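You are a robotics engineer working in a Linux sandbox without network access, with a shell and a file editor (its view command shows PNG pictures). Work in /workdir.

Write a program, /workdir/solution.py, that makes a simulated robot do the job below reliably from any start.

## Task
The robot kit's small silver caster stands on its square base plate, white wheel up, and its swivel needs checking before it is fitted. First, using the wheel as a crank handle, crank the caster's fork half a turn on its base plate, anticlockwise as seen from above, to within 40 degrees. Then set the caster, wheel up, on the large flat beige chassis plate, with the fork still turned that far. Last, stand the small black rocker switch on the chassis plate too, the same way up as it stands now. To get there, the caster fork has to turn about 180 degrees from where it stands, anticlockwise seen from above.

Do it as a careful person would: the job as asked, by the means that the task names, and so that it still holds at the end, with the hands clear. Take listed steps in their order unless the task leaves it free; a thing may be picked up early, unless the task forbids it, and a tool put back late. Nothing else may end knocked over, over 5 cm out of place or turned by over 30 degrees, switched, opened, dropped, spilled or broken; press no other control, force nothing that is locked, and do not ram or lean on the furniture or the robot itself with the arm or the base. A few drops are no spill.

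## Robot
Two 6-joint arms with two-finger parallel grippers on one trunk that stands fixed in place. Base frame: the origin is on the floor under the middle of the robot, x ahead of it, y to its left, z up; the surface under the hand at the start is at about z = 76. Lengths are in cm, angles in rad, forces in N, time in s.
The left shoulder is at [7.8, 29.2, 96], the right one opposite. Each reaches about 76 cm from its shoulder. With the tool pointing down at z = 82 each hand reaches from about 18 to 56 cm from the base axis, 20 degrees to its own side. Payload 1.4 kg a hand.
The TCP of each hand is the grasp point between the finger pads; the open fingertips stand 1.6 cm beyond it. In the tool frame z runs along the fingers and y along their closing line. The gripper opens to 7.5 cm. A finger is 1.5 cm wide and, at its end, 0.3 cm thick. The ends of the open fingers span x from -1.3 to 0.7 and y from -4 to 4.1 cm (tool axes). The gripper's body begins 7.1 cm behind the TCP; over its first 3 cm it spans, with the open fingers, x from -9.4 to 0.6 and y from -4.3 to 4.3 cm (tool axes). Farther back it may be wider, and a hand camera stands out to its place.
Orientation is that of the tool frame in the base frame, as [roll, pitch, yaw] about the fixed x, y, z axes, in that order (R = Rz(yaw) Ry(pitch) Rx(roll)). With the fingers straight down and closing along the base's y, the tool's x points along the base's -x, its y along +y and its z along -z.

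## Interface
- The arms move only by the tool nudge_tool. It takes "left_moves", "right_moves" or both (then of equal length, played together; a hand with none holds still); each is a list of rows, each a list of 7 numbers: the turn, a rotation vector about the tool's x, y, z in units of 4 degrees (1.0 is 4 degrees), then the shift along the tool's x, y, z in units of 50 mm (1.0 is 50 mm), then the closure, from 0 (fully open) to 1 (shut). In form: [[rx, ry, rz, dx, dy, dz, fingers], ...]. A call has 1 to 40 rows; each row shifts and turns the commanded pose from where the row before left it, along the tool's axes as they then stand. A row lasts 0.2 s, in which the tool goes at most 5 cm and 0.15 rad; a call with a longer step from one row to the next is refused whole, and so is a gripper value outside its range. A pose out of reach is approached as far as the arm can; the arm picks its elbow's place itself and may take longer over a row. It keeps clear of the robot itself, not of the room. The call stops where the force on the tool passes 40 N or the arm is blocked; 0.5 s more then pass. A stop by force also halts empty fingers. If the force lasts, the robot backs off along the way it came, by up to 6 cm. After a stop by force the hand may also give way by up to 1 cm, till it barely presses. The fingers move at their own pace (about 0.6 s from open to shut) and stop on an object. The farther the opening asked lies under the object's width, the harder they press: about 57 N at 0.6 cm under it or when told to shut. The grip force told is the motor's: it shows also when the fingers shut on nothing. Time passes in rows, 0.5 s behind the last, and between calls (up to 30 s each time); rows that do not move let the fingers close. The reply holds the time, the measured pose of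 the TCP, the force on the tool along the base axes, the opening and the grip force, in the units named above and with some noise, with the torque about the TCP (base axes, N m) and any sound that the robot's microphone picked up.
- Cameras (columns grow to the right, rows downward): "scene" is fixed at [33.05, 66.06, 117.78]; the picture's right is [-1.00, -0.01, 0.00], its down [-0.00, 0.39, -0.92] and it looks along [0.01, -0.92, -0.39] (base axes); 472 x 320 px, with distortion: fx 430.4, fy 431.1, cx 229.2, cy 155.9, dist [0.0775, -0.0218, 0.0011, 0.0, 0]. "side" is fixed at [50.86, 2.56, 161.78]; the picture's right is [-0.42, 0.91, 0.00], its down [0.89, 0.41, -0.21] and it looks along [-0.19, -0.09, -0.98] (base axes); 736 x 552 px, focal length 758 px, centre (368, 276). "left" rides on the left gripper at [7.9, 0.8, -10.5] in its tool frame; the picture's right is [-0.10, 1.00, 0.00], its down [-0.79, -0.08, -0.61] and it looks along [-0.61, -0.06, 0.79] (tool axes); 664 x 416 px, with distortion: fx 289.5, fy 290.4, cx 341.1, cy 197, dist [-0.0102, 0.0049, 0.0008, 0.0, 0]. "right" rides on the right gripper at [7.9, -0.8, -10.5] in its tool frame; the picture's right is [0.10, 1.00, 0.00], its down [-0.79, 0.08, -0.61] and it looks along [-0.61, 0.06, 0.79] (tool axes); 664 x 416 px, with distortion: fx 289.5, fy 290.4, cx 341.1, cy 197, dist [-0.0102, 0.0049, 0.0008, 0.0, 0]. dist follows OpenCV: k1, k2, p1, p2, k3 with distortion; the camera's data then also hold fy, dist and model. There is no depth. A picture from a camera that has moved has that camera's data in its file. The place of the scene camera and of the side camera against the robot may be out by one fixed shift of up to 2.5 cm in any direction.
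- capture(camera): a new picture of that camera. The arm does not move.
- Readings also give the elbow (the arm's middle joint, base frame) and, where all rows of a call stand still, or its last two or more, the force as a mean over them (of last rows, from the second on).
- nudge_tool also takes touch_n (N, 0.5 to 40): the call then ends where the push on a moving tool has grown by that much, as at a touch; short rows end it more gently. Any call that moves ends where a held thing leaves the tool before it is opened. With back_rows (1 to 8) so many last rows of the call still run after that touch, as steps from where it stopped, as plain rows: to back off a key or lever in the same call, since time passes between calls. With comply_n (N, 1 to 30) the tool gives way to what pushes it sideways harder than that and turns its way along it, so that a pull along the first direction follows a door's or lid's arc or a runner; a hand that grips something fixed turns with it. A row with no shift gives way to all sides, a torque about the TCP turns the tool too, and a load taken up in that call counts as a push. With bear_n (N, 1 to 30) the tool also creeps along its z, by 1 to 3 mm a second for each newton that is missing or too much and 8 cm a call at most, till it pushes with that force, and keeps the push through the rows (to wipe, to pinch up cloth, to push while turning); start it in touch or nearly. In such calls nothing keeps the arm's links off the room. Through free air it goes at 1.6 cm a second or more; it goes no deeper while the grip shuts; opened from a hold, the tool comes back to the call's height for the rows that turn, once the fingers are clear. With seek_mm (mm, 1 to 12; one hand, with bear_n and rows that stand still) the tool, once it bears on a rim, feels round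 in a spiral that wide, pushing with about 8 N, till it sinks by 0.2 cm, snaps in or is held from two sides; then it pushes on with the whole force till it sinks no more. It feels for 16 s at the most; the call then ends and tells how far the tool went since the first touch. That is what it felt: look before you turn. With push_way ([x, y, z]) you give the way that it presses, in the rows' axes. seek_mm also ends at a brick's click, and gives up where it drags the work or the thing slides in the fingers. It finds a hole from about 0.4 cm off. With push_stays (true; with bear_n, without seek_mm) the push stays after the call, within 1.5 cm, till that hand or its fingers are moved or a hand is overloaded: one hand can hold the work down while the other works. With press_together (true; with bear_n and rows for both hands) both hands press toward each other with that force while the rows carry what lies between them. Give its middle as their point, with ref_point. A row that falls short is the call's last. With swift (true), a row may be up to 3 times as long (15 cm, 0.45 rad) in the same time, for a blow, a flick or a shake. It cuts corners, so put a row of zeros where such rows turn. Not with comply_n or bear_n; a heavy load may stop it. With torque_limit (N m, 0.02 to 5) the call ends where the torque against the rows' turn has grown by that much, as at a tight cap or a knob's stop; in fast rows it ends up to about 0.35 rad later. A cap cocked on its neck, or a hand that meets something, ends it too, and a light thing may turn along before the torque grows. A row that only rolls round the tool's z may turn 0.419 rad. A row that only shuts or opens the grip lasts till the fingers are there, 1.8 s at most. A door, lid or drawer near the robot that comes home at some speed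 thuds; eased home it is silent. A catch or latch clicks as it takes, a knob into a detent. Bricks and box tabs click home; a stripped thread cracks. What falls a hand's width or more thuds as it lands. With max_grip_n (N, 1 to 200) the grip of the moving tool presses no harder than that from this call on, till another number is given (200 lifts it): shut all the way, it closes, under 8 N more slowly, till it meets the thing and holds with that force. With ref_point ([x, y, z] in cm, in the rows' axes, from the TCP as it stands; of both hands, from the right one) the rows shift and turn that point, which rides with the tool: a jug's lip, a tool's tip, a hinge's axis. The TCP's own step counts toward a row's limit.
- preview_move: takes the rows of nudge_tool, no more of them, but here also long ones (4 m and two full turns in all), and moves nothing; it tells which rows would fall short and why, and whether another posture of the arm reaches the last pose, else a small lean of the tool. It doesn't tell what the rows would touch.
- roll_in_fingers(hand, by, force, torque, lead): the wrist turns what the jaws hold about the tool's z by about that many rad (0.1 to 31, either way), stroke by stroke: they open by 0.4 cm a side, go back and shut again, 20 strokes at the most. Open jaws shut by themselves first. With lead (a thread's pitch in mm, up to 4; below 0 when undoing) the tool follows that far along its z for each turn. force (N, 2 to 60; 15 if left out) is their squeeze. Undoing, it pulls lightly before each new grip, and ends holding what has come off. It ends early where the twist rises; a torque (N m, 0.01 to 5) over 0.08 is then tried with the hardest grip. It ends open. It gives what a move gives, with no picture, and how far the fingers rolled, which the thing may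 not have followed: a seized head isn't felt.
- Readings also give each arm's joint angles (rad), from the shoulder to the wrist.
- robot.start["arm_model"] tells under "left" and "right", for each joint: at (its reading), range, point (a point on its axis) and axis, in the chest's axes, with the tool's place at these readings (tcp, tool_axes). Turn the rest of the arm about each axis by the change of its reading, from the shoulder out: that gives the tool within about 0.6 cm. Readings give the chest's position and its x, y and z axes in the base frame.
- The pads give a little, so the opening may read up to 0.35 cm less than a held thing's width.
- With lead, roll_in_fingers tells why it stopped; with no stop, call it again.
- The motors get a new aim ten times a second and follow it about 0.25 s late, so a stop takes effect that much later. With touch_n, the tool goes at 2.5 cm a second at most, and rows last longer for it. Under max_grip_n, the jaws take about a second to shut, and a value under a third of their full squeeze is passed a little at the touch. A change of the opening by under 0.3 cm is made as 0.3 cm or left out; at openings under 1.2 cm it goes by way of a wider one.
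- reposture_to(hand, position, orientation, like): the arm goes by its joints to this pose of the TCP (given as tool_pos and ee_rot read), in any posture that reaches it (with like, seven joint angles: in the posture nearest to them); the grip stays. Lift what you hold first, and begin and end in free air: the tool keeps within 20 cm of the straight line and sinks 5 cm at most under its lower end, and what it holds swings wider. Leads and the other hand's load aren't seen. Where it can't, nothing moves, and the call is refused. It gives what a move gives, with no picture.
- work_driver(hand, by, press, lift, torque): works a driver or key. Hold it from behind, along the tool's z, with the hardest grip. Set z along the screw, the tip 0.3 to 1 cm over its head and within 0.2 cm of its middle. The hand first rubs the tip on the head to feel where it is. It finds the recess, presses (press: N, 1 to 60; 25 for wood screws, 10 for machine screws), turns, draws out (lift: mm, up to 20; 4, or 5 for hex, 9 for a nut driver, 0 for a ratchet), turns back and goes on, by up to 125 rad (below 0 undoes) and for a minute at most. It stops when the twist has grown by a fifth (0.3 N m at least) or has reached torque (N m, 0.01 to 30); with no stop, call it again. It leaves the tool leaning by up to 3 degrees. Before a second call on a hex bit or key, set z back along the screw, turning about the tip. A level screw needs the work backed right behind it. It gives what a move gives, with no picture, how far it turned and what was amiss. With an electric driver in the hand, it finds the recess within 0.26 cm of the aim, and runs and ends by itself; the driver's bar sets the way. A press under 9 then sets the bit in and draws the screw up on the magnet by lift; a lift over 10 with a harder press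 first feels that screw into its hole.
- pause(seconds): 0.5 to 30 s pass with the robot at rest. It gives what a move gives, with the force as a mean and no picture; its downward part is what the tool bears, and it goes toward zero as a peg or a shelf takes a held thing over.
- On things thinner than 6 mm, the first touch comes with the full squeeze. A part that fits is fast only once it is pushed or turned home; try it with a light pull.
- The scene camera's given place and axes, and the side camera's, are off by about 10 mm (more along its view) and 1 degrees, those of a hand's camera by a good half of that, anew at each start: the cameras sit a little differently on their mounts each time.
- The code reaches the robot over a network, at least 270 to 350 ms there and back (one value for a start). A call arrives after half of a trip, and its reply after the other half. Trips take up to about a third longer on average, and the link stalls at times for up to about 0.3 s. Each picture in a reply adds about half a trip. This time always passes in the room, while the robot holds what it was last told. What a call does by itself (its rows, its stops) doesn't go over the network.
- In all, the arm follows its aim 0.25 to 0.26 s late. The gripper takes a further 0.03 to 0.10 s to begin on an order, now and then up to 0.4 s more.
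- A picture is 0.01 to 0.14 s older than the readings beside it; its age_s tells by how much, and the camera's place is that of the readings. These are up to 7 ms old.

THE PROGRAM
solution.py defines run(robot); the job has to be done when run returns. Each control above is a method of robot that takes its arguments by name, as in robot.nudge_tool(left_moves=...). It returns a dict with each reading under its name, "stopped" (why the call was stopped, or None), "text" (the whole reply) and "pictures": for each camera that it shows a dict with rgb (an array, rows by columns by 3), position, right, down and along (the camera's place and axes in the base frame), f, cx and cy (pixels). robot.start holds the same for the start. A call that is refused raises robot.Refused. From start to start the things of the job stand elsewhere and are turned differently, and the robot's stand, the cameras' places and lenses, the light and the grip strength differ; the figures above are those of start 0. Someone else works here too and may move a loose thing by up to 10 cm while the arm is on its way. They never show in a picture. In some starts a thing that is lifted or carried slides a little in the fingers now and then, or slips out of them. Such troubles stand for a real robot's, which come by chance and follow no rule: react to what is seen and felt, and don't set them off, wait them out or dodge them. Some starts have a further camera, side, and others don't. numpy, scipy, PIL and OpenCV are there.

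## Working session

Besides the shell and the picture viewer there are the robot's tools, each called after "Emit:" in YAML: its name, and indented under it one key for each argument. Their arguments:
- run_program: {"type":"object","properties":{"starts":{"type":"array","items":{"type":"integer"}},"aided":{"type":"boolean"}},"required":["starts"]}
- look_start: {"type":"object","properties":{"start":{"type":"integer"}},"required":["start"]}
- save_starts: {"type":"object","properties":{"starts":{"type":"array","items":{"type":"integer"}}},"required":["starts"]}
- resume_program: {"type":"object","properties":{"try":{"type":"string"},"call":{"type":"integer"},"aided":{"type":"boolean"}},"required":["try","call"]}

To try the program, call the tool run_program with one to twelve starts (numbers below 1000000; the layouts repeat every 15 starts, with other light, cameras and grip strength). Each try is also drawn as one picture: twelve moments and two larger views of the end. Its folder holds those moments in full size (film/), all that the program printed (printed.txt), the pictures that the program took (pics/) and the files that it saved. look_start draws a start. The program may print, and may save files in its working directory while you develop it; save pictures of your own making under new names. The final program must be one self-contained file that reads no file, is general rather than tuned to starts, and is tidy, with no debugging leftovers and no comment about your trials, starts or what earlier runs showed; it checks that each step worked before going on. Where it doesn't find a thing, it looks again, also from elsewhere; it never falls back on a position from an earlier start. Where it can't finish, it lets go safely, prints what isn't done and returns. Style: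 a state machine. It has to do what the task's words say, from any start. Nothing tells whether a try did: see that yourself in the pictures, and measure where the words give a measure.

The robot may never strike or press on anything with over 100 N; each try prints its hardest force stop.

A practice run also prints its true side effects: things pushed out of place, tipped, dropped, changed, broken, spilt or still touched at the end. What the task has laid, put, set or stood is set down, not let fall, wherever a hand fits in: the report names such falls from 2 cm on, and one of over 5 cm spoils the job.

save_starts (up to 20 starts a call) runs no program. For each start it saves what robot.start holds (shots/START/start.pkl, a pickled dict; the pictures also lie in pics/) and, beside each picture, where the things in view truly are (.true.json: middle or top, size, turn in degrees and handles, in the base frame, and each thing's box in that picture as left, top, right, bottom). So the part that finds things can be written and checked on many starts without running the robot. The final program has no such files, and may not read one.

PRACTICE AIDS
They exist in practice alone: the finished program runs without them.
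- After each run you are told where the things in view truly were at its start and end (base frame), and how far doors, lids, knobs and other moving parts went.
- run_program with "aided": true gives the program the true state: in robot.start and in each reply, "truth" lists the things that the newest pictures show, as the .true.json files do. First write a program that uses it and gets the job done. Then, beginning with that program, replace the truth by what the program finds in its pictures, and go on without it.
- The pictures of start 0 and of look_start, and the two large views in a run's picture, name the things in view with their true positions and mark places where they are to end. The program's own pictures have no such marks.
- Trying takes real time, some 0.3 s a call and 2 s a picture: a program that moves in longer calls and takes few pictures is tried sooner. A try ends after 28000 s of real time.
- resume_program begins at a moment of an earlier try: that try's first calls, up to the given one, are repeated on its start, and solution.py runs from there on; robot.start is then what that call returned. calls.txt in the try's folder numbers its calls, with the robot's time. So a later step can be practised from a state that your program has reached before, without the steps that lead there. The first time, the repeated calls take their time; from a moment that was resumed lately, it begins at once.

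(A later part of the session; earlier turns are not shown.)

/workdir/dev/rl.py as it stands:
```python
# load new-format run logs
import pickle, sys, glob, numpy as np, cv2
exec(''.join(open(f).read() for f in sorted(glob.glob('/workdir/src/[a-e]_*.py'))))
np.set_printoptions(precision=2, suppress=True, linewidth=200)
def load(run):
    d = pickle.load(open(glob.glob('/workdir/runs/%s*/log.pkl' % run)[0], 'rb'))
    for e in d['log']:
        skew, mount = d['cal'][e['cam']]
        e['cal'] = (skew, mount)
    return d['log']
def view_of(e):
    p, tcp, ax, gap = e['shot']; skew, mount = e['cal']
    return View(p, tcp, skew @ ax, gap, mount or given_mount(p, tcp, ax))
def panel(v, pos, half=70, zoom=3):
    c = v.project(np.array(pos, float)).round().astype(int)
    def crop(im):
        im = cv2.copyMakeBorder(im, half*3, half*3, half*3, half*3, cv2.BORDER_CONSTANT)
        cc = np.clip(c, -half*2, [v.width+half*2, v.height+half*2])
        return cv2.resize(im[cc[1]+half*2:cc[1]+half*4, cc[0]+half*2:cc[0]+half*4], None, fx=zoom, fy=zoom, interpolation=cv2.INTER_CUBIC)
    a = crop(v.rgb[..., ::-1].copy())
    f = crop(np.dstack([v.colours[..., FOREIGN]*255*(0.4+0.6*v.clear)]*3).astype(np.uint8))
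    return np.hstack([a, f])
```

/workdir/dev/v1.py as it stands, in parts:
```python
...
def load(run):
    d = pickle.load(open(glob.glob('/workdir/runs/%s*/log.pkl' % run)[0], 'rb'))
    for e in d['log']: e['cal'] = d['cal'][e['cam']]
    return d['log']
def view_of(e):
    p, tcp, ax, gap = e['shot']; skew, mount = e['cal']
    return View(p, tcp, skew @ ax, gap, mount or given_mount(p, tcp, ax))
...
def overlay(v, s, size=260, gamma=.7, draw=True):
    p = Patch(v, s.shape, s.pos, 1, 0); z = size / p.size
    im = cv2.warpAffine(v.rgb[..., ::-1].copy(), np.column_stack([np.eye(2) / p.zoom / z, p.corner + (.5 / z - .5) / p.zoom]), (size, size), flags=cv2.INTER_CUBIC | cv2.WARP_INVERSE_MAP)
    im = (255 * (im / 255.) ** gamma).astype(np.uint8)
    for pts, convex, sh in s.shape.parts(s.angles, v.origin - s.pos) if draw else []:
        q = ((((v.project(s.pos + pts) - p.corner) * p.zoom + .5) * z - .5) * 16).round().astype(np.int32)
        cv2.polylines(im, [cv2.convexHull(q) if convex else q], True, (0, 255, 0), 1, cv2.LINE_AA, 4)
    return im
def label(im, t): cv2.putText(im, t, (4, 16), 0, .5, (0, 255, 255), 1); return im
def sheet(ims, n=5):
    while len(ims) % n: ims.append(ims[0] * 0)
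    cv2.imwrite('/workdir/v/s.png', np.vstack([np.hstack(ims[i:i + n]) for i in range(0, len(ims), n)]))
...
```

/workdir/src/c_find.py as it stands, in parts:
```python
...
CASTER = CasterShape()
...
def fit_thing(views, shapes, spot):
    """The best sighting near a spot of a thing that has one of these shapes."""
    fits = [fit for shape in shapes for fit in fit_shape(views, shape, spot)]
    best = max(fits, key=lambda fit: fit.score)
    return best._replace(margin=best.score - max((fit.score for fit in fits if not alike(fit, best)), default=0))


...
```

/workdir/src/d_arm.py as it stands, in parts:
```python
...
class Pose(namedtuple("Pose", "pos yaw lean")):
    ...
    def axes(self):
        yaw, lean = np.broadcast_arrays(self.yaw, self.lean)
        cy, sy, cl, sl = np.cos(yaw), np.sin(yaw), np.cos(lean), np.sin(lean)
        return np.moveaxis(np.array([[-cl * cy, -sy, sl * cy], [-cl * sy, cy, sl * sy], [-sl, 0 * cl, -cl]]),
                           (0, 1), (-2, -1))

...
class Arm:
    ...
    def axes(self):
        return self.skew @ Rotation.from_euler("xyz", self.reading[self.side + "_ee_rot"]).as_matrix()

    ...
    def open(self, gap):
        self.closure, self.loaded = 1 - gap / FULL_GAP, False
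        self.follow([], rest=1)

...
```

```bash
cd /workdir && ls runs | tail -20 && cat dev/mv.sh dev/lg.sh dev/build.sh && sh dev/mv.sh 016_start74 185 215
```

```text
013_start56
013_start57
013_start58
013_start59
014_start60
014_start61
014_start63
014_start64
015_start63
015_start64
015_start65
015_start66
016_start67
016_start68
016_start69
016_start70
016_start72
016_start74
016_start76
016_start77
awk -v a=$2 -v b=$3 '$1>=a && $1<=b' /workdir/runs/$1/moves.txt | sed -E "s/ ${4:-r}\[[^]]*\] y-?[0-9]+ t[0-9]+//; s/lead \[[^]]*\]//; s/ +/ /g; s/\[ /[/g; s/^([0-9]+) [0-9]+/\1/" | cut -c1-170
# lg.sh RUN FROM TO : compact log
awk -v a=$2 -v b=$3 '{n=substr($1,2)+0} n>=a && n<=b' /workdir/runs/$1/log.txt | grep -v "plain True\|INSPECT\|the fork has" | sed -E "s/${4:-r}\[[^]]*\] y-?[0-9]+ t[0-9]+//; s/\| true +//; s/ +/ /g" | cut -c1-140
cd /workdir
if [ "$1" = dev ]; then (cat src/[a-e]_*.py; echo; echo "_DROPS = ${2:-0}"; cat dev/wrap.py) > solution.py; else cat src/[a-e]_*.py | grep -v '_LOG' > solution.py; fi
python -c "import ast;ast.parse(open('solution.py').read())" && python -m pyflakes solution.py 2>/dev/null; wc -l solution.py
186 l steer<grasp pos [46.66 10.61 80.92] err [-0.01 -0.1 0.23] rot [-0.4 0.1 -0.8] F [-1.5 1. 2.7] gap 4.43 c[46.1, 12.4, 76.1] y121 t0 f106 
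187 l steer<grasp pos [46.51 10.74 79.74] err [-0.24 0.01 -0.12] rot [-0.2 0.4 -0.6] F [-7.3 2.9 0.7] gap 4.43 c[46.1, 12.4, 76.1] y121 t0 f106 
188 l steer<grasp pos [46.48 10.85 78.81] err [-0.34 0.11 -0.22] rot [-0.1 0.9 -0.9] F [-5.9 1.2 1. ] gap 4.43 c[46.1, 12.4, 76.1] y121 t0 f106 
189 l steer<grasp pos [47.03 10.66 79.01] err [0.21 -0.08 -0.02] rot [-0.3 0.3 -0.8] F [-7.6 1.8 0.9] gap 4.43 c[46.1, 12.4, 76.1] y121 t0 f106 
190 l steer<grasp pos [46.99 10.69 78.95] err [0.17 -0.05 -0.08] rot [-0.3 0.5 -0.8] F [-2. 0.9 1. ] gap 4.43 c[46.1, 12.4, 76.1] y121 t0 f106 
191 l steer<grasp pos [46.65 10.88 78.71] err [-0.17 0.14 -0.32] rot [-0. 1. -0.8] F [5. -2.4 -1.9] gap 4.43 c[46.1, 12.4, 76.1] y121 t0 f106 
192 l steer<grasp pos [46.51 10.93 78.69] err [-0.31 0.19 -0.34] rot [0.1 1.3 -0.8] F [-5.8 2.3 -0.2] gap 4.43 c[46.1, 12.4, 76.1] y121 t0 f106 
193 l steer<grasp pos [46.87 10.7 79.27] err [0.05 -0.04 0.24] rot [-0.2 0.8 -0.7] F [-3.7 1.3 -1.2] gap 4.43 c[46.1, 12.4, 76.1] y121 t0 f106 
194 l steer<grasp pos [46.97 10.71 79.23] err [0.15 -0.03 0.2 ] rot [-0.2 0.7 -0.7] F [0.7 0. 0. ] gap 4.43 c[46.1, 12.4, 76.1] y121 t0 f106 
195 l steer<grasp pos [46.74 10.65 79. ] err [-0.08 -0.09 -0.03] rot [-0.1 0.8 -0.8] F [7.1 -2.5 -0.4] gap 4.43 c[46.1, 12.4, 76.1] y121 t0 f106 
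196 l grip<grasp pos [46.73 10.73 78.94] err [-0.09 -0.01 -0.09] rot [-0.1 0.9 -0.4] F [-0.18 -0.09 0.23] gap 2.42 c[46.0, 12.4, 76.1] y123 t0 f107 
197 l grip<grasp pos [46.73 10.75 78.93] err [-0.09 0.01 -0.1 ] rot [-0.2 1. -0.4] F [0.3 -0.32 0.37] gap 2.42 c[46.0, 12.4, 76.1] y123 t0 f107 
198 l press<crank pos [46.92 10.6 78.82] err [0.1 -0.14 0.99] rot [-0.5 0.5 -0.4] F [0.04 -0.33 4.36] gap 2.42 c[46.1, 12.4, 76.3] y122 t6 f108 
199 l press<crank pos [46.78 10.69 78.54] err [-0.04 -0.05 1.11] rot [-0.4 0.6 -0.4] F [-1.73 0.84 4.48] gap 2.42 c[46.1, 12.4, 76.2] y122 t2 f108 
200 l press<crank pos [46.71 10.72 78.41] err [-0.11 -0.02 1.38] rot [-0.4 0.8 -0.4] F [-0.63 -0.14 4.93] gap 2.42 c[46.1, 12.4, 76.1] y122 t0 f108 
201 l crank<run pos [47.37 11.31 78.32] err [-0.09 -0.15 1.29] rot [-0.9 0.7 -0.9] F [1.32 -0.27 5.86] gap 2.43 c[46.2, 12.4, 76.1] y122 t0 f145 
202 l stay<crank pos [47.35 11.17 78.42] err [-0.02 -0.14 0.1 ] rot [-0.8 0.7 -0.8] F [3.1 -1.2 1.9] gap 2.43 c[46.2, 12.4, 76.1] y122 t0 f145 
203 l open<let_go pos [47.38 11.17 78.47] err [0.01 -0.14 0.15] rot [-1.1 0.7 -0.8] F [0.01 -0.04 0.31] gap 5.03 c[45.5, 12.1, 76.1] y123 t0 f84 
204 l steer<let_go pos [47.31 11.26 78.46] err [-0.04 0.02 -0.66] rot [-0.6 0.7 -0.5] F [4. -1.5 0.3] gap 5.03 c[45.5, 12.2, 76.1] y123 t0 f83 
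205 l steer<let_go pos [46.76 11.55 78.94] err [-0.56 0.37 -0.98] rot [-0.1 2. -0.4] F [5.7 -1.5 -3.1] gap 5.03 c[44.9, 12.2, 76.1] y126 t0 f77 
206 l steer<let_go pos [47.21 11.19 80.43] err [-0.09 0.08 -0.29] rot [-0.1 1.9 -0.4] F [0.1 0.6 -0.8] gap 5.03 c[44.9, 12.2, 76.1] y126 t0 f77 
207 l steer<let_go pos [47.3 10.95 82.97] err [0.07 0.04 -0.15] rot [-0.1 2. -0.4] F [3.6 -0.2 -2.3] gap 5.03 c[44.9, 12.2, 76.1] y126 t0 f77 
209 l travel<inspect pos [44.38 11.72 85.35] err [0.2 0.05 0.08] rot [-0.3 -0.2 -0.1] F [5.4 -2.3 0.5] gap 5.03 c[44.9, 12.2, 76.1] y126 t0 f77 
211 l open<grasp pos [44.3 11.84 85.26] err [0.12 0.17 -0.01] rot [-0.3 0. 0.1] F [-2.49 1.64 0.66] gap 4.73 c[44.9, 12.2, 76.1] y126 t0 f77 
212 l steer<grasp pos [44.05 11.25 84.5 ] err [-0.35 0.35 -0.16] rot [-0.3 0.8 -0.3] F [-5.9 2.6 0.1] gap 4.73 c[44.9, 12.2, 76.1] y126 t0 f77 
213 l steer<grasp pos [44.49 10.03 84. ] err [-0.14 -0.1 -0.04] rot [-0.6 0.5 -0.6] F [-5. 2.9 -0.5] gap 4.73 c[44.9, 12.2, 76.1] y126 t0 f77 
215 l steer<grasp pos [44.81 9.95 83.04] err [0.15 -0.19 0.27] rot [-0.5 0.4 -0.4] F [-5.7 3.2 0.8] gap 4.73 c[44.9, 12.2, 76.1] y126 t0 f77 
```

```bash
cd /workdir && sh dev/lg.sh 016_start74 85 230 c | cut -c1-220 | head -120
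```

```text
[89] look 23 l z83.2 caster [57.66 18.15 76.52] [-100. -54.] sc 1.17 mg 0.11 r[51.4, 4.3, 76.7] y-173 t0 f62
[89] CRANK
[89] grasp left caster turn 90 askew 0 lean 15 width 2.4
[92] look 24 l z84.9 caster [57.71 18.22 76.41] [-99. -54.] sc 1.17 mg 0.12 r[51.4, 4.3, 76.7] y-173 t0 f62
[96] look 25 l z81.8 caster [57.7 18.31 76.41] [-101. -54.] sc 1.17 mg 0.11 r[51.4, 4.3, 76.7] y-173 t0 f62
[102] gripped [57.26 16.86 79.22] 2.42 r[51.4, 4.3, 76.7] y-173 t0 f60
[114] look 26 l z83.2 caster [57.93 18.05 76.55] [-88. -58.] sc 1.16 mg 0.13 r[51.4, 4.3, 76.7] y-173 t0 f77
[114] CRANK
[114] grasp left caster turn 90 askew 0 lean 20 width 2.4
[117] look 27 l z84.3 caster [57.99 18.08 76.64] [-86. -59.] sc 1.13 mg 0.12 r[51.4, 4.3, 76.7] y-173 t0 f77
[122] look 28 l z81.9 caster [57.92 18.3 76.45] [-87. -57.] sc 1.14 mg 0.08 r[51.4, 4.3, 76.7] y-173 t0 f77
[127] gripped [57.87 16.83 79.21] 2.42 r[51.4, 4.3, 76.7] y-173 t0 f78
[138] look 29 l z83.3 caster [58.56 17.91 76.47] [-52. -65.] sc 1.17 mg 0.10 r[51.4, 4.3, 76.7] y-173 t0 f116
[138] MAKE_ROOM
[138] grasp left caster turn 0 askew 0 lean 25 width 1.9
[142] look 30 l z84.0 caster [58.77 18.21 76.41] [-59. -65.] sc 1.19 mg 0.17 r[51.4, 4.3, 76.7] y-173 t0 f116
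[145] look 31 l z81.5 caster [58.78 18.17 76.37] [-59. -65.] sc 1.22 mg 0.16 r[51.4, 4.3, 76.7] y-173 t0 f116
[150] gripped [59.63 17.08 79.14] 1.83 r[51.4, 4.3, 76.7] y-173 t0 f114
[171] lowered [46.93 10.76 79.08] expected 79.03 r[51.4, 4.3, 76.7] y-173 t0 f107
[177] look 32 l z83.9 caster [46.37 12.31 76.49] [-62. -60.] sc 1.24 mg 0.16 r[51.4, 4.3, 76.7] y-173 t0 f106
[177] CRANK
[177] grasp left caster turn 90 askew 0 lean 5 width 2.4
[181] look 33 l z84.3 caster [46.09 12.14 76.18] [-59. -59.] sc 1.15 mg 0.15 r[51.4, 4.3, 76.7] y-173 t0 f106
[185] look 34 l z81.3 caster [46.08 12.04 76.08] [-57. -60.] sc 1.12 mg 0.15 r[51.4, 4.3, 76.7] y-173 t0 f106
[197] gripped [46.73 10.75 78.93] 2.42 r[51.4, 4.3, 76.7] y-173 t0 f107
[208] look 35 l z83.0 caster [44.88 11.67 76.15] [-85. -53.] sc 1.21 mg 0.17 r[51.4, 4.3, 76.7] y-173 t0 f77
[208] plain False swivel 105
[210] look 36 l z85.3 caster [44.98 11.68 76.3 ] [-84. -53.] sc 1.14 mg 0.10 r[51.4, 4.3, 76.7] y-173 t0 f77
[210] CRANK
[210] grasp left caster turn 90 askew 0 lean 5 width 2.4
[214] look 37 l z84.0 caster [44.81 11.68 76.15] [-83. -54.] sc 1.17 mg 0.12 r[51.4, 4.3, 76.7] y-173 t0 f77
[217] look 38 l z81.6 caster [44.82 11.77 76.09] [-82. -54.] sc 1.18 mg 0.13 r[51.4, 4.3, 76.7] y-173 t0 f77
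[222] gripped [44.94 10.32 78.85] 2.42 r[51.4, 4.3, 76.7] y-173 t0 f78
```

```bash
cd /workdir && awk '$1>=195 && $1<=205' runs/016_start74/moves.txt | cut -c1-200; echo; awk '$1>=100 && $1<=113' runs/016_start74/moves.txt | cut -c1-200; cat dev/wrap.py | head -120
```

```text
195 347 l steer<grasp pos [46.74 10.65 79.  ] err [-0.08 -0.09 -0.03] lead [ 0.17 -0.03  0.2 ] rot [-0.1  0.8 -0.8] F [ 7.1 -2.5 -0.4] gap 4.43  c[46.1, 12.4, 76.1] y121 t0 r[51.4, 4.3, 76.7] y-173 t0
196 349 l grip<grasp pos [46.73 10.73 78.94] err [-0.09 -0.01 -0.09] lead [ 0.17 -0.03  0.2 ] rot [-0.1  0.9 -0.4] F [-0.18 -0.09  0.23] gap 2.42  c[46.0, 12.4, 76.1] y123 t0 r[51.4, 4.3, 76.7] y-173 
197 351 l grip<grasp pos [46.73 10.75 78.93] err [-0.09  0.01 -0.1 ] lead [ 0.17 -0.03  0.2 ] rot [-0.2  1.  -0.4] F [ 0.3  -0.32  0.37] gap 2.42  c[46.0, 12.4, 76.1] y123 t0 r[51.4, 4.3, 76.7] y-173 
198 353 l press<crank pos [46.92 10.6  78.82] err [ 0.1  -0.14  0.99] lead [ 0.17 -0.03  0.2 ] rot [-0.5  0.5 -0.4] F [ 0.04 -0.33  4.36] gap 2.42  c[46.1, 12.4, 76.3] y122 t6 r[51.4, 4.3, 76.7] y-173
199 355 l press<crank pos [46.78 10.69 78.54] err [-0.04 -0.05  1.11] lead [ 0.17 -0.03  0.2 ] rot [-0.4  0.6 -0.4] F [-1.73  0.84  4.48] gap 2.42  c[46.1, 12.4, 76.2] y122 t2 r[51.4, 4.3, 76.7] y-173
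200 356 l press<crank pos [46.71 10.72 78.41] err [-0.11 -0.02  1.38] lead [ 0.17 -0.03  0.2 ] rot [-0.4  0.8 -0.4] F [-0.63 -0.14  4.93] gap 2.42  c[46.1, 12.4, 76.1] y122 t0 r[51.4, 4.3, 76.7] y-173
201 360 l crank<run pos [47.37 11.31 78.32] err [-0.09 -0.15  1.29] lead [ 0.17 -0.03  0.2 ] rot [-0.9  0.7 -0.9] F [ 1.32 -0.27  5.86] gap 2.43  c[46.2, 12.4, 76.1] y122 t0 r[51.4, 4.3, 76.7] y-173 t
202 362 l stay<crank pos [47.35 11.17 78.42] err [-0.02 -0.14  0.1 ] lead [0. 0. 0.] rot [-0.8  0.7 -0.8] F [ 3.1 -1.2  1.9] gap 2.43  c[46.2, 12.4, 76.1] y122 t0 r[51.4, 4.3, 76.7] y-173 t0 f145  
203 364 l open<let_go pos [47.38 11.17 78.47] err [ 0.01 -0.14  0.15] lead [0. 0. 0.] rot [-1.1  0.7 -0.8] F [ 0.01 -0.04  0.31] gap 5.03  c[45.5, 12.1, 76.1] y123 t0 r[51.4, 4.3, 76.7] y-173 t0 f84  
204 365 l steer<let_go pos [47.31 11.26 78.46] err [-0.04  0.02 -0.66] lead [-0.01  0.1  -0.11] rot [-0.6  0.7 -0.5] F [ 4.  -1.5  0.3] gap 5.03  c[45.5, 12.2, 76.1] y123 t0 r[51.4, 4.3, 76.7] y-173 t
205 366 l steer<let_go pos [46.76 11.55 78.94] err [-0.56  0.37 -0.98] lead [0.02 0.09 0.36] rot [-0.1  2.  -0.4] F [ 5.7 -1.5 -3.1] gap 5.03  c[44.9, 12.2, 76.1] y126 t0 r[51.4, 4.3, 76.7] y-173 t0 f

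100 206 l steer<grasp pos [57.27 16.91 79.31] err [ 0.09  0.02 -0.02] lead [0.31 0.22 0.22] rot [-0.1  0.2 -0.1] F [-6.4  1.7  0.2] gap 4.72  c[57.7, 18.3, 76.1] y126 t0 r[51.4, 4.3, 76.7] y-173 t0 f6
101 209 l grip<grasp pos [57.27 16.86 79.22] err [ 0.09 -0.03 -0.11] lead [0.31 0.22 0.22] rot [-0.2  0.5 -0.2] F [-1.26  0.17  0.57] gap 2.42  c[57.7, 18.4, 76.1] y127 t0 r[51.4, 4.3, 76.7] y-173 t0 
102 210 l grip<grasp pos [57.26 16.86 79.22] err [ 0.08 -0.03 -0.11] lead [0.31 0.22 0.22] rot [-0.2  0.5 -0.2] F [ 6.41 -1.85  1.73] gap 2.42  c[57.7, 18.4, 76.1] y127 t0 r[51.4, 4.3, 76.7] y-173 t0 
103 212 l press<crank pos [57.38 16.88 78.72] err [ 0.2  -0.01  0.59] lead [0.31 0.22 0.22] rot [-0.3  0.  -0.1] F [ 0.98 -0.46  2.82] gap 2.42  c[57.7, 18.4, 76.1] y126 t0 r[51.4, 4.3, 76.7] y-173 t0
104 214 l press<crank pos [57.36 16.83 78.65] err [ 0.18 -0.06  0.92] lead [0.31 0.22 0.22] rot [-0.3  0.  -0.2] F [ 2.75 -0.69  4.38] gap 2.43  c[57.7, 18.4, 76.1] y126 t0 r[51.4, 4.3, 76.7] y-173 t0
105 216 l press<crank pos [57.39 16.88 78.6 ] err [ 0.21 -0.01  1.27] lead [0.31 0.22 0.22] rot [-0.3 -0.2 -0.1] F [ 6.01 -1.74  5.5 ] gap 2.43  c[57.7, 18.4, 76.1] y126 t0 r[51.4, 4.3, 76.7] y-173 t0
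106 218 l press<crank pos [57.39 16.86 78.57] err [ 0.21 -0.03  1.64] lead [0.31 0.22 0.22] rot [-0.3 -0.2 -0.1] F [-1.63  0.12  6.5 ] gap 2.43  c[57.7, 18.4, 76.1] y126 t0 r[51.4, 4.3, 76.7] y-173 t0
107 222 l crank<run pos [57.89 16.74 78.58] err [ 0.33 -0.06  1.65] lead [0.31 0.22 0.22] rot [-0.7 -0.5 -0.8] F [-5.73  1.62  5.54] gap 2.43  c[57.9, 18.4, 76.1] y123 t0 r[51.4, 4.3, 76.7] y-173 t0 f
108 223 l stay<crank pos [57.86 16.65 78.76] err [-0.03 -0.09  0.18] lead [0. 0. 0.] rot [-0.7 -0.3 -0.6] F [-12.9   3.7   1.9] gap 2.42  c[57.9, 18.4, 76.1] y123 t0 r[51.4, 4.3, 76.7] y-173 t0 f77  
109 225 l open<let_go pos [57.87 16.66 78.85] err [-0.02 -0.08  0.27] lead [0. 0. 0.] rot [-0.7 -0.4 -0.6] F [ 0.93  0.08 -0.34] gap 5.02  c[57.9, 18.4, 76.1] y123 t0 r[51.4, 4.3, 76.7] y-173 t0 f77  
110 226 l steer<let_go pos [57.57 16.66 78.9 ] err [-0.11 -0.07 -0.48] lead [ 0.01  0.06 -0.19] rot [-0.4  0.4 -0.3] F [ 4.5 -1.4  0.8] gap 5.02  c[57.9, 18.4, 76.1] y123 t0 r[51.4, 4.3, 76.7] y-173 t
111 228 l steer<let_go pos [57.11 16.82 78.94] err [-0.35  0.11 -1.24] lead [0.09 0.1  0.15] rot [-0.1  1.5 -0.3] F [ 1.1 -0.1 -1.7] gap 5.02  c[57.9, 18.4, 76.1] y123 t0 r[51.4, 4.3, 76.7] y-173 t0 f
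112 229 l steer<let_go pos [57.1  16.83 80.49] err [-0.15  0.13 -0.49] lead [0.33 0.03 1.02] rot [-0.   1.6 -0.3] F [ 7.2 -1.2 -2. ] gap 5.02  c[57.9, 18.4, 76.1] y123 t0 r[51.4, 4.3, 76.7] y-173 t0 f
113 230 l steer<let_go pos [56.65 16.74 83.2 ] err [ 0.04  0.09 -0.18] lead [ 0.44 -0.07  1.36] rot [-0.1  1.5 -0.3] F [ 7.  -1.1 -0.5] gap 5.02  c[57.9, 18.4, 76.1] y123 t0 r[51.4, 4.3, 76.7] y-173 t


# ---- dev wrapper
import pickle, sys, time, builtins, traceback
np.set_printoptions(precision=2, suppress=True, linewidth=200)
_real_run = run
class _Proxy:
    def __init__(s, robot): s.r = robot; s.start = robot.start; s.Refused = robot.Refused; s.T = {}; s.n = 0; s.note(robot.start); s.calls = open('moves.txt', 'w')
    def note(s, r):
        for t in r.get('truth', []): s.T[t['name']] = t
    def capture(s, camera):
        r = s.r.capture(camera=camera); s.note(r); s.n += 1; return r
    def reposture_to(s, **k):
        r = s.r.reposture_to(**k); s.n += 1; print(s.n, 'reposture', k, file=s.calls); return r
    def nudge_tool(s, **k):
        r = s.r.nudge_tool(**k); s.note(r); s.n += 1; side = 'left' if 'left_moves' in k else 'right'; a = [a for a in _JOB[0].arms if a.side == side][0]
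        f = sys._getframe(3); who = f.f_code.co_name + '<' + f.f_back.f_code.co_name
        e = np.degrees(Rotation.from_matrix(Rotation.from_euler('xyz', r[side + '_ee_rot']).as_matrix() @ a.aim_axes.T).as_rotvec())
        print(s.n, '%.0f' % r['time'], side[0], who, 'pos', np.array(r[side + '_tool_pos']), 'err', np.array(r[side + '_tool_pos']) - a.pose.pos, 'lead', a.lead, 'rot', e.round(1), 'F', np.array(r.get(side + '_mean force', r[side + '_wrist_force'])), 'gap', r[side + '_finger_gap'], s.brief(), r['stopped'] or '', r.get('sound', '') or '', file=s.calls, flush=True)
        return r
    def brief(s):
        o = ''
        for n in ('caster', 'rocker switch'):
            if n in s.T: t = s.T[n]; o += ' %s%s y%.0f t%.0f' % (n[0], t['centre'], t['yaw'], t.get('tilt', 0))
        if 'caster fork' in s.T: o += ' f%.0f' % s.T['caster fork']['now']
        return o
_JOB = []; _LOG = []
def run(robot):
    px = _Proxy(robot); out = open('log.txt', 'w'); real_print = builtins.print; shown = []
    def log(*a): real_print('[%d]' % px.n, *a, file=out, flush=True)
    def pr(*a, **k):
        if 'file' in k: return real_print(*a, **k)
        log(*a); t = ' '.join(map(str, a)).strip(); shown.append(t[:75] + ';' if 'setback' in t or 'while' in t else t if 'one:' in t else t.replace('the fork has turned ', '').replace(' degrees', ''))
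    globals()['print'] = pr
    look0, grasp0, survey0, fp0, cap0, lower0, plain0 = Job.look, Job.grasp, Job.survey, find_plate, Arm.capture, Arm.lower, Job.is_plain
    NAMES = {CASTER: 'caster', SWITCH: 'switch', SWITCH_ON_END: 'switchE', SWITCH_ON_SIDE: 'switchS', SWITCH_UPSIDE_DOWN: 'switchU'}
    def cap(self):
        s = cap0(self); _LOG.append(dict(n=px.n, cam=self.side, shot=s, who=sys._getframe(2).f_code.co_name, truth={k: px.T[k] for k in ('caster', 'caster fork', 'caster wheel', 'chassis plate', 'rocker switch', 'rocker') if k in px.T})); return s
    def show(j, name):
        t = j.things.get(name)
        return '' if t is None else '%s %s %s sc %.2f mg %.2f' % (NAMES[t.shape], t.pos, np.degrees(t.angles).round(0), t.score, t.margin)
    def look(self, views, shapes, **k):
        try: return look0(self, views, shapes, **k)
        finally: log('   look', len(_LOG) - 1, self.arm.side[0], 'z%.1f' % self.arm.pos[2], show(self, shapes[0].name), '| true', px.brief())
    def plain(self, s, views):
        r = plain0(self, s, views); log('   plain', r, 'swivel %.0f' % np.degrees(self.swivel.turned))
        if not r: shown.append('?')
        return r
    def grasp(self, arm, grip):
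        log('   grasp', arm.side, NAMES[grip.shape], 'turn %.0f askew %.0f lean %.0f width' % tuple(np.degrees([grip.turn, grip.askew, grip.lean])), grip.width); shown.append('(%s%.0f%s)' % (arm.side[0], np.degrees(grip.lean), NAMES[grip.shape][6:]))
        grasp0(self, arm, grip); log('   gripped', arm.pos, arm.gap, '| true', px.brief())
    def survey(self):
        try: survey0(self)
        finally: log('   survey', show(self, 'caster'), show(self, 'switch'), self.plate and (self.plate.xy, round(np.degrees(self.plate.yaw))), [[round(float(s.score), 2) for s in x] for x in FIND_LOG[-2:]], 'skew', *[np.degrees(Rotation.from_matrix(a.skew).as_rotvec()).round(1) for a in self.arms])
    def fp(views, expected=None):
        p = fp0(views, expected); t = px.T.get('chassis plate'); log('   plate', len(_LOG) - 1, p and (p.xy, round(np.degrees(p.yaw))), np.array(PLATE_LOG[-1]), '| true', t and (t['centre'][:2], t['yaw'])); return p
    drops = [_DROPS]
    def lower(self, z):
        j = _JOB[0]
        if drops[0] and self.loaded and j.hold.grip.shape is SWITCH:
            drops[0] -= 1; shown.append('DROP'); self.open(3.0); raise Setback('dropped on purpose')
        lower0(self, z); log('   lowered', self.pos, 'expected %.2f' % z, '| true', px.brief())
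    Arm.capture, Job.look, Job.grasp, Job.survey, Arm.lower, Job.is_plain = cap, look, grasp, survey, lower, plain; globals()['find_plate'] = fp
    t0 = time.process_time()
    try:
        job = Job(px); _JOB.append(job); job.run()
    finally:
        real_print(' '.join(shown).replace('INSPECT ', '').replace('CARRY_', '').replace('setback', 'SB')[:900], 'cpu %.0f' % (time.process_time() - t0))
        pickle.dump(dict(log=_LOG, cal={a.side: (a.skew, a.mount) for a in _JOB[0].arms}), open('log.pkl', 'wb'))
```

```bash
cd /workdir && sh dev/lg.sh 016_start69 0 400 r | grep -n "grasp\|gripped\|SB\|setback" | head -30; echo; sh dev/lg.sh 016_start77 0 400 r | grep -B6 -A3 "setback" | cut -c1-150
```

```text
6:[23] grasp left caster turn 0 askew 0 lean 20 width 1.9
9:[48] gripped [51.17 7.06 78.56] 1.89 c[50.0, 7.2, 76.1] y-96 t0 f-3
13:[74] grasp left caster turn -90 askew 0 lean 0 width 2.4
16:[86] gripped [43.82 9.42 79. ] 2.42 c[42.3, 9.4, 76.1] y-93 t0 f-5
19:[97] grasp left caster turn -90 askew 0 lean 0 width 2.4
22:[109] gripped [43.29 10.84 79.28] 2.42 c[42.3, 9.3, 76.1] y-92 t0 f54
25:[119] grasp left caster turn -90 askew 0 lean 0 width 2.4
28:[131] gripped [41.92 10.97 79.03] 2.42 c[42.3, 9.2, 76.1] y-93 t0 f113
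31:[142] grasp left caster turn -90 askew 0 lean 0 width 2.4
34:[154] gripped [41.27 9.67 79.01] 2.42 c[42.6, 8.4, 76.1] y-71 t0 f118
37:[164] grasp left caster turn 90 askew 0 lean 0 width 2.4
40:[176] gripped [41.05 9.47 78.81] 2.42 c[42.3, 8.4, 76.1] y-68 t0 f162
43:[187] grasp right caster turn 180 askew 0 lean 20 width 1.9
46:[206] gripped [40.85 8.01 79.01] 1.86 c[42.4, 8.6, 76.1] y-67 t0 f184
53:[244] grasp right switch turn 180 askew 0 lean 10 width 1.05
56:[257] gripped [43.83 -5.32 77.76] 0.99 c[53.7, -10.5, 76.4] y-59 t0 f177

[88] gripped [41.56 -6.52 79.34] 2.44 c[42.4, -6.4, 76.1] y70 t0 f2
[98] look 14 r z83.9 caster [43.2 -7.29 76.32] [201. 248.] sc 1.20 mg 0.36 c[42.5, -6.3, 76.1] y70 t0 f60
[98] CRANK
[98] grasp right caster turn 90 askew 0 lean 0 width 2.4
[102] look 15 r z84.0 caster [42.85 -7.08 75.45] [203. 249.] sc 1.16 mg 0.14 c[42.5, -6.3, 76.1] y70 t0 f60
[105] look 16 r z80.8 caster [42.87 -7. 75.41] [204. 249.] sc 1.17 mg 0.15 c[42.5, -6.3, 76.1] y70 t0 f60
[110] setback: the fingers closed to 1.00 cm on the caster
[111] while getting clear: the right arm has lost what it held
[118] look 17 r z83.1 caster [42.85 -3.42 75.47] [-123. -128.] sc 1.19 mg 0.17 c[42.5, -2.8, 76.1] y54 t0 f110
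[118] plain False swivel 56
```

```bash
cd /workdir && sh dev/mv.sh 016_start69 128 141; echo; sh dev/mv.sh 016_start77 99 118
```

```text
128 l steer<grasp pos [41.87 11.05 79.94] err [-0.02 0. 0. ] rot [-0.4 -0.6 0.6] F [0.4 1.2 1.4] gap 4.61 c[42.3, 9.3, 76.1] y-92 t0 f116 
129 l steer<grasp pos [41.92 11. 79.11] err [0.01 -0.03 0.02] rot [-0.4 -0.6 0.7] F [-4.1 1.4 2.7] gap 4.61 c[42.3, 9.3, 76.1] y-92 t0 f116 
130 l grip<grasp pos [41.92 10.97 79.03] err [0.01 -0.06 -0.06] rot [-0.4 -0.6 0.5] F [-1.74 1.37 1.64] gap 2.42 c[42.3, 9.2, 76.1] y-93 t0 f113 
131 l grip<grasp pos [41.92 10.97 79.03] err [0.01 -0.06 -0.06] rot [-0.4 -0.6 0.5] F [-1.44 1.52 1.94] gap 2.42 c[42.3, 9.2, 76.1] y-93 t0 f113 
132 l press<crank pos [41.95 10.96 78.45] err [0.04 -0.07 0.56] rot [-0.3 -0.4 0.4] F [-2.18 1.31 4.24] gap 2.42 c[42.3, 9.2, 76.1] y-93 t0 f113 
133 l press<crank pos [41.95 10.97 78.4 ] err [0.04 -0.06 0.91] rot [-0.3 -0.4 0.3] F [0.39 0.61 5.35] gap 2.42 c[42.3, 9.2, 76.1] y-93 t0 f113 
134 l press<crank pos [41.93 10.97 78.35] err [0.02 -0.06 1.26] rot [-0.3 -0.4 0.3] F [-0.34 1.01 7.07] gap 2.42 c[42.3, 9.2, 76.1] y-93 t0 f113 
135 l crank<run pos [41.24 10.57 78.23] err [0.14 -0.15 1.14] rot [-0.1 -0.4 -0.5] F [0.95 -0.04 7.85] gap 2.42 c[42.3, 9.2, 76.1] y-92 t0 f145 
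136 l stay<crank pos [41.23 10.73 78.3 ] err [-0.01 0.16 0.07] rot [0. 0. -0.3] F [-4.5 1.4 1.3] gap 2.42 c[42.2, 9.2, 76.1] y-93 t0 f146 
137 l open<let_go pos [41.25 10.66 78.28] err [0.01 0.09 0.05] rot [-0.1 -0.2 -0.1] F [0.27 -0.08 0.37] gap 5.02 c[42.8, 8.4, 76.1] y-70 t0 f125 
138 l steer<let_go pos [40.9 10.8 78.4] err [-0.34 0.23 -0.63] rot [0.3 0.6 -0.1] F [-0.7 1.2 -2.1] gap 5.02 c[42.6, 8.3, 76.1] y-71 t0 f120 
139 l steer<let_go pos [41.1 10.67 79.43] err [-0.14 0.1 -0.4 ] rot [0.4 1. -0.1] F [1.5 0.1 -2. ] gap 5.02 c[42.6, 8.3, 76.1] y-71 t0 f123 
140 l steer<let_go pos [41.25 10.58 80.54] err [0.01 0.01 -0.09] rot [0.4 1. -0.1] F [0.9 0.2 -2.3] gap 5.02 c[42.6, 8.3, 76.1] y-71 t0 f123 
141 l steer<let_go pos [41.31 10.59 83.01] err [0.07 0.02 -0.02] rot [0.5 0.9 0. ] F [-0.5 0.7 -2.1] gap 5.02 c[42.6, 8.3, 76.1] y-71 t0 f123 

99 r open<grasp pos [41.84 -8.13 83.89] err [-0.02 -0.08 -0.03] rot [-0.8 0.7 0.1] F [1.81 1.42 -1.63] gap 4.7 c[42.5, -6.3, 76.1] y70 t0 f60 
100 r travel<grasp pos [42.09 -7.43 84.57] err [0.29 0.38 0.5 ] rot [0.7 -0.6 0.6] F [1.2 -0.7 2.4] gap 4.7 c[42.5, -6.3, 76.1] y70 t0 f60 
101 r steer<grasp pos [41.67 -7.76 83.96] err [-0.13 0.05 -0.11] rot [0.3 0. 0.5] F [-1. 0.3 0.7] gap 4.7 c[42.5, -6.3, 76.1] y70 t0 f60 
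103 r steer<grasp pos [41.75 -7.72 82.52] err [0.12 0.03 0.08] rot [0.4 -0.5 -0.2] F [0.1 0.1 1. ] gap 4.7 c[42.5, -6.3, 76.1] y70 t0 f60 
104 r steer<grasp pos [41.55 -7.83 80.76] err [0.08 -0.15 -0.04] rot [0.4 -0.3 -0.4] F [-4.6 -2. 0.6] gap 4.7 c[42.5, -6.3, 76.1] y70 t0 f60 
106 r steer<grasp pos [41.62 -7.68 79.99] err [0.14 -0.02 0. ] rot [0.5 -0.5 -0.5] F [-0.3 -0.4 2.1] gap 4.7 c[42.5, -6.3, 76.1] y70 t0 f60 
107 r steer<grasp pos [41.51 -7.7 79.2 ] err [0.02 -0.07 0.02] rot [0.4 -0.5 -0.7] F [0.6 0.4 1.8] gap 4.7 c[42.5, -6.3, 76.1] y70 t0 f60 
108 r steer<grasp pos [41.51 -7.6 78.37] err [0.01 0.01 0.01] rot [0.4 -0.5 -0.4] F [2.3 1.1 0.6] gap 4.7 c[42.5, -6.3, 76.1] y70 t0 f60 
109 r grip<grasp pos [41.79 -7.43 78.51] err [0.29 0.18 0.15] rot [0.8 -0.9 -0.4] F [-1.66 -1.37 1.14] gap 1.63 c[42.0, -5.6, 76.4] y57 t6 f60 
110 r grip<grasp pos [42.74 -6.5 79.29] err [1.24 1.11 0.93] rot [3.1 -3. -0.2] F [1.19 0. 3.89] gap 1.0 c[42.1, -4.4, 76.9] y31 t26 f105 
111 r get_clear<run pos [41.65 -7.3 78.32] err [0.15 0.31 -0.04] rot [1.1 -0.7 -0.2] F [0.82 0.23 0.66] gap 0.0 c[42.5, -2.8, 76.1] y54 t0 f110 stopped in row 1 (right ha
112 r get_clear<run pos [41.68 -7.29 78.31] err [0.03 0.01 -0.01] rot [0.1 -0.1 0. ] F [0.11 0.21 -0.26] gap 0.0 c[42.5, -2.8, 76.1] y54 t0 f110 
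113 r steer<let_go pos [41.39 -7.47 78.84] err [-0.26 -0.16 -0.28] rot [-0. 0.3 -0. ] F [-5.4 -2.9 -1.1] gap 0.0 c[42.5, -2.8, 76.1] y54 t0 f110 
114 r steer<let_go pos [41.63 -7.41 79.56] err [-0.03 -0.09 -0.36] rot [-0.2 0.7 -0. ] F [-2.6 -1.7 -1.7] gap 0.0 c[42.5, -2.8, 76.1] y54 t0 f110 
115 r steer<let_go pos [41.54 -7.32 80.36] err [-0.12 0.01 -0.36] rot [-0.3 0.9 0.1] F [-2.7 -1.2 -2.1] gap 0.0 c[42.5, -2.8, 76.1] y54 t0 f110 
116 r steer<let_go pos [41.62 -7.39 83.02] err [-0.05 -0.03 -0.1 ] rot [-0.4 0.9 -0. ] F [0.3 0.3 -2.8] gap 0.0 c[42.5, -2.8, 76.1] y54 t0 f110 
117 r open<inspect pos [41.63 -7.37 83.06] err [-0.04 -0.01 -0.06] rot [-0.4 0.9 -0. ] F [1.83 0.72 -2.01] gap 4.51 c[42.5, -2.8, 76.1] y54 t0 f110 
```

```bash
cd /workdir && cat dev/v1.py dev/v9.py; sed -n 1,60p dev/show2.py; sh dev/lg.sh 016_start77 0 130 r | cut -c1-150
```

```text
import os; os.environ['OMP_NUM_THREADS']='1'; os.environ['OPENBLAS_NUM_THREADS']='1'
import pickle, sys, glob, numpy as np, cv2, time
from multiprocessing import Pool
exec(''.join(open(f).read() for f in sorted(glob.glob('/workdir/src/[a-c]_*.py'))))
np.set_printoptions(precision=2, suppress=True, linewidth=200); cv2.setNumThreads(1)
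def load(run):
    d = pickle.load(open(glob.glob('/workdir/runs/%s*/log.pkl' % run)[0], 'rb'))
    for e in d['log']: e['cal'] = d['cal'][e['cam']]
    return d['log']
def view_of(e):
    p, tcp, ax, gap = e['shot']; skew, mount = e['cal']
    return View(p, tcp, skew @ ax, gap, mount or given_mount(p, tcp, ax))
def tru(e, kind=None):
    """true (shape, pos, angles)"""
    if (kind or e['kind']) == 'caster':
        t = e['truth']['caster']; c = np.array(t['centre'])
        return Sighting(CASTER, c - (0, 0, .1), np.radians([t['yaw'] + e['truth']['caster fork']['now'] + 72.5, t['yaw']]), 0)
    t = e['truth']['rocker switch']; c = np.array(t['centre'])
    if t.get('tilt', 0) < 30: return Sighting(SWITCH, c - (0, 0, .7), np.radians([t['yaw']]), 0)
    r = e['truth']['rocker']; d = np.array(r['centre']) - c; ax = np.array(r['axis'])
    if abs(ax[2]) < .5:
        h = np.cross(ax, (0, 0, 1)); h *= np.sign(h @ d); b = np.arctan2(h[1], h[0]); shape = SWITCH_ON_END; z = c[2] - .68
    else:
        h = -ax * np.sign(ax[2]); b0 = np.arctan2(d[1], d[0]); y = np.radians(t['yaw']) + np.pi / 2; b = b0 + wrap(y - b0, np.pi); shape = SWITCH_ON_SIDE; z = c[2] - .45
    return Sighting(shape, np.r_[c[:2] + .25 * heading(b), z], np.array([b]), 0)
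def aerr(s, t): return np.degrees(wrap(s.angles - t.angles, t.shape.periods))
def lean_of(e): return np.degrees(np.arccos(-(e['cal'][0] @ e['shot'][2])[2, 2]))
def pmap(f, items):
    with Pool(2) as p: return p.map(f, items, chunksize=2)
SH = [SWITCH, SWITCH_ON_END, SWITCH_ON_SIDE, CASTER, SWITCH_UPSIDE_DOWN]
def pack(s): return s._replace(shape=SH.index(s.shape))
def unpack(s): return s._replace(shape=SH[s.shape])
def overlay(v, s, size=260, gamma=.7, draw=True):
    p = Patch(v, s.shape, s.pos, 1, 0); z = size / p.size
    im = cv2.warpAffine(v.rgb[..., ::-1].copy(), np.column_stack([np.eye(2) / p.zoom / z, p.corner + (.5 / z - .5) / p.zoom]), (size, size), flags=cv2.INTER_CUBIC | cv2.WARP_INVERSE_MAP)
    im = (255 * (im / 255.) ** gamma).astype(np.uint8)
    for pts, convex, sh in s.shape.parts(s.angles, v.origin - s.pos) if draw else []:
        q = ((((v.project(s.pos + pts) - p.corner) * p.zoom + .5) * z - .5) * 16).round().astype(np.int32)
        cv2.polylines(im, [cv2.convexHull(q) if convex else q], True, (0, 255, 0), 1, cv2.LINE_AA, 4)
    return im
def label(im, t): cv2.putText(im, t, (4, 16), 0, .5, (0, 255, 255), 1); return im
def sheet(ims, n=5):
    while len(ims) % n: ims.append(ims[0] * 0)
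    cv2.imwrite('/workdir/v/s.png', np.vstack([np.hstack(ims[i:i + n]) for i in range(0, len(ims), n)]))
def looks():
    D = pickle.load(open('/workdir/dev/looks.pkl', 'rb')); return D, {e['id']: e for e in D}
# v9.py RUN ids : raw crop + best overlay for switch looks
exec(open('/workdir/dev/v1.py').read())
L=load(sys.argv[1]); ims=[[],[]]
for i in map(int,sys.argv[2:]):
    e=L[i]; v=view_of(e); c=np.array(e['truth']['rocker switch']['centre'])
    fs=[f for sh in (SWITCH,SWITCH_ON_END,SWITCH_ON_SIDE,SWITCH_UPSIDE_DOWN) for f in fit_shape([v],sh,c)]; b=max(fs,key=lambda f:f.score)
    print(i,np.array([f.score for f in fs]),np.degrees([f.angles[0] for f in fs]).round())
    ims[0].append(label(overlay(v,b,230,draw=False),str(i))); ims[1].append(overlay(v,b,230))
sheet(sum(ims,[]),len(ims[0]))
# show2.py c|s run:id ...
exec(open('/workdir/dev/rl.py').read())
name = {'c': 'caster', 's': 'rocker switch'}.get(sys.argv[1]); ims = []; C = {}
for a in sys.argv[2:]:
    r, i = a.split(':'); r = r.replace('/', '_start'); i = int(i)
    L = C[r] = C.get(r) or load(r); v = view_of(L[i])
    im = panel(v, L[i]['truth'][name]['centre'], 50, 2) if name else cv2.resize(v.rgb[..., ::-1], None, fx=0.6, fy=0.6)
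    im = im.copy(); cv2.putText(im, a, (4, 14), 0, 0.45, (0, 255, 0), 1); ims.append(im)
while len(ims) % 3: ims.append(ims[0] * 0)
cv2.imwrite('/workdir/v/s.png', np.vstack([np.hstack(ims[i:i + 3]) for i in range(0, len(ims), 3)]))
[0] SURVEY
[20] plate 7 (array([ 45.75, -18.5 ]), 26) [0.63 1. ] ([46.2, -17.8], 27.0)
[20] survey caster [59.55 13.63 77.17] [145. 68.] sc 1.06 mg 0.09 switch [50.33 11.87 75.86] [28.] sc 1.31 mg 0.67 (array([ 45.75, -18.5 ]),
[23] look 8 l z88.3 caster [59.78 13.83 76.73] [144. 67.] sc 1.09 mg 0.26 c[59.0, 14.1, 76.1] y70 t0 f-0
[23] MAKE_ROOM
[23] grasp left caster turn 180 askew 0 lean 20 width 1.9
[27] look 9 l z84.3 caster [59.36 13.79 76.64] [145. 67.] sc 1.05 mg 0.15 c[59.0, 14.1, 76.1] y70 t0 f-0
[33] look 10 l z81.6 caster [59.14 13.63 76.73] [143. 66.] sc 1.00 mg 0.13 c[59.0, 14.1, 76.1] y70 t0 f-0
[42] gripped [57.79 14.52 79.52] 1.89 c[59.1, 14.0, 76.2] y71 t2 f1
[68] lowered [40.75 -7.09 79.67] expected 79.05 c[42.7, -6.6, 76.1] y68 t0 f3
[74] look 11 l z84.8 caster [42.54 -8.29 76.75] [-211. -294.] sc 1.08 mg 0.21 c[42.7, -6.6, 76.1] y68 t0 f6
[74] CRANK
[74] grasp right caster turn -90 askew 0 lean 0 width 2.4
[79] look 12 r z84.6 caster [43.07 -7.25 76.4 ] [-214. -294.] sc 1.17 mg 0.14 c[42.7, -6.6, 76.1] y68 t0 f6
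[82] look 13 r z81.7 caster [43.02 -7.32 76.32] [-216. -294.] sc 1.11 mg 0.15 c[42.7, -6.6, 76.1] y68 t0 f6
[88] gripped [41.56 -6.52 79.34] 2.44 c[42.4, -6.4, 76.1] y70 t0 f2
[98] look 14 r z83.9 caster [43.2 -7.29 76.32] [201. 248.] sc 1.20 mg 0.36 c[42.5, -6.3, 76.1] y70 t0 f60
[98] CRANK
[98] grasp right caster turn 90 askew 0 lean 0 width 2.4
[102] look 15 r z84.0 caster [42.85 -7.08 75.45] [203. 249.] sc 1.16 mg 0.14 c[42.5, -6.3, 76.1] y70 t0 f60
[105] look 16 r z80.8 caster [42.87 -7. 75.41] [204. 249.] sc 1.17 mg 0.15 c[42.5, -6.3, 76.1] y70 t0 f60
[110] setback: the fingers closed to 1.00 cm on the caster
[111] while getting clear: the right arm has lost what it held
[118] look 17 r z83.1 caster [42.85 -3.42 75.47] [-123. -128.] sc 1.19 mg 0.17 c[42.5, -2.8, 76.1] y54 t0 f110
[118] plain False swivel 56
[120] look 18 r z85.8 caster [43.04 -3.44 75.8 ] [-123. -128.] sc 1.14 mg 0.13 c[42.5, -2.8, 76.1] y54 t0 f110
[120] CRANK
[120] grasp right caster turn 90 askew 0 lean 5 width 2.4
[124] look 19 r z83.8 caster [43.05 -3.58 75.75] [-123. -128.] sc 1.17 mg 0.13 c[42.5, -2.8, 76.1] y54 t0 f110
[127] look 20 r z81.1 caster [43.11 -3.53 75.66] [-122. -128.] sc 1.17 mg 0.13 c[42.5, -2.8, 76.1] y54 t0 f110
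```

```bash
cd /workdir && cat > dev/v10.py <<'E'
# v10.py RUN ids : raw crop + best overlay for caster looks
exec(open('/workdir/dev/v1.py').read())
L=load(sys.argv[1]); ims=[[],[]]
for i in map(int,sys.argv[2:]):
    e=L[i]; v=view_of(e); c=np.array(e['truth']['caster']['centre'])
    b=fit_thing([v],[CASTER],c)
    print(i,b.pos,np.degrees(b.angles).round(),'%.2f'%b.score, 'local', v.axes.T@(b.pos-v.tcp), 'tcp', v.tcp)
    ims[0].append(label(overlay(v,b,330,draw=False),str(i))); ims[1].append(overlay(v,b,330))
sheet(sum(ims,[]),len(ims[0]))
E
python dev/v10.py 016_start77 13 15 16 20; sh dev/mv.sh 016_start77 125 140;  sh dev/lg.sh 016_start77 0 30 r | grep -o "skew.*"; grep -o "skew.*" runs/016_start77/log.txt
```

```text
13 [43.05 -7.32 76.31] [145.  66.] 1.11 local [-0.04 -1.52  5.37] tcp [41.77 -6.5  81.68]
15 [42.85 -7.09 75.41] [204.  68.] 1.16 local [0.16 1.32 8.55] tcp [41.67 -7.76 83.96]
16 [42.87 -7.01 75.42] [204.  69.] 1.17 local [0.22 1.5  5.35] tcp [41.55 -7.83 80.76]
20 [43.09 -3.53 75.7 ] [238.  52.] 1.17 local [0.22 1.4  5.43] tcp [42.02 -4.6  81.11]
125 r steer<grasp pos [41.96 -4.54 82.31] err [0.06 0.01 -0.01] rot [0.2 -0.8 0.5] F [0.1 0.8 1.4] gap 4.51 c[42.5, -2.8, 76.1] y54 t0 f110 
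126 r steer<grasp pos [42.02 -4.6 81.11] err [0.04 0.07 0.02] rot [0.3 -1. 0.5] F [-0.6 0.2 1.1] gap 4.51 c[42.5, -2.8, 76.1] y54 t0 f110 
128 r steer<grasp pos [42.03 -4.72 80.2 ] err [-0.04 -0.02 -0.06] rot [0.1 -0.6 0.1] F [0. 0.4 1.1] gap 4.51 c[42.5, -2.8, 76.1] y54 t0 f110 
129 r steer<grasp pos [42.17 -4.73 79.49] err [0.01 -0. 0.06] rot [0.2 -0.8 -0.1] F [-0.6 0.9 1.8] gap 4.51 c[42.5, -2.8, 76.1] y54 t0 f110 
130 r steer<grasp pos [42.14 -4.78 78.5 ] err [-0.1 -0.02 -0.1 ] rot [-0.1 -0.5 -0.1] F [-2.3 -1. 3. ] gap 4.51 c[42.5, -2.8, 76.1] y54 t0 f110 
131 r grip<grasp pos [42.28 -4.76 78.35] err [0.04 -0. -0.25] rot [0.5 -0.6 0.1] F [0.15 0.75 1.36] gap 2.41 c[42.6, -2.8, 76.1] y54 t0 f112 
132 r grip<grasp pos [42.29 -4.76 78.36] err [0.05 -0. -0.24] rot [0.5 -0.6 0.1] F [-2.67 -1.49 1.28] gap 2.41 c[42.6, -2.8, 76.1] y54 t0 f112 
133 r press<crank pos [42.29 -4.76 78.32] err [0.05 -0. 0.92] rot [0.5 -0.6 -0.1] F [-1.58 -0.31 4.92] gap 2.41 c[42.6, -2.8, 76.1] y54 t0 f112 
134 r press<crank pos [42.18 -4.72 78.11] err [-0.06 0.04 1.11] rot [0.6 -0.3 0.1] F [-0.65 -0.07 5.91] gap 2.44 c[42.6, -2.8, 76.1] y54 t0 f112 
135 r crank<run pos [42.96 -4.87 78.19] err [-0.16 0.16 1.19] rot [1.4 -0.3 -0.7] F [-4.81 -3.34 6.36] gap 2.44 c[42.6, -2.8, 76.1] y54 t0 f147 
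136 r stay<crank pos [43.04 -4.81 78.47] err [0.08 0.06 0.28] rot [0.7 -0.3 -0.4] F [-8.4 -5.4 1.6] gap 2.41 c[42.6, -2.8, 76.1] y55 t0 f146 
137 r open<let_go pos [43.03 -4.81 78.44] err [0.07 0.06 0.25] rot [0.7 -0.2 -0.5] F [-4.77 -4.3 1.04] gap 5.03 c[42.6, -2.8, 76.1] y55 t0 f146 
138 r steer<let_go pos [42.83 -4.97 78.49] err [-0.06 -0.1 -0.5 ] rot [0.3 0.2 -0.4] F [-1.7 -0.6 -0.2] gap 5.03 c[42.6, -2.8, 76.1] y55 t0 f146 
139 r steer<let_go pos [42.54 -5.09 78.97] err [-0.28 -0.21 -0.82] rot [-0.2 1.2 -0.3] F [-1.5 -2.4 -1.3] gap 5.03 c[42.6, -2.8, 76.1] y55 t0 f146 
140 r steer<let_go pos [42.67 -4.91 80.3 ] err [-0.08 -0.03 -0.29] rot [-0.2 1.1 -0.2] F [-2.9 -3.4 -2.5] gap 5.03 c[42.6, -2.8, 76.1] y55 t0 f146 
skew 0 lean 20 width 1.9
skew [4.  0.4 0. ] [ 4.6 -0.1 -1.9]
skew 0 lean 20 width 1.9
skew 0 lean 0 width 2.4
skew 0 lean 0 width 2.4
skew 0 lean 5 width 2.4
skew 0 lean 5 width 2.4
skew 0 lean 5 width 1.9
skew 0 lean 10 width 1.05
skew 0 lean 15 width 1.05
```

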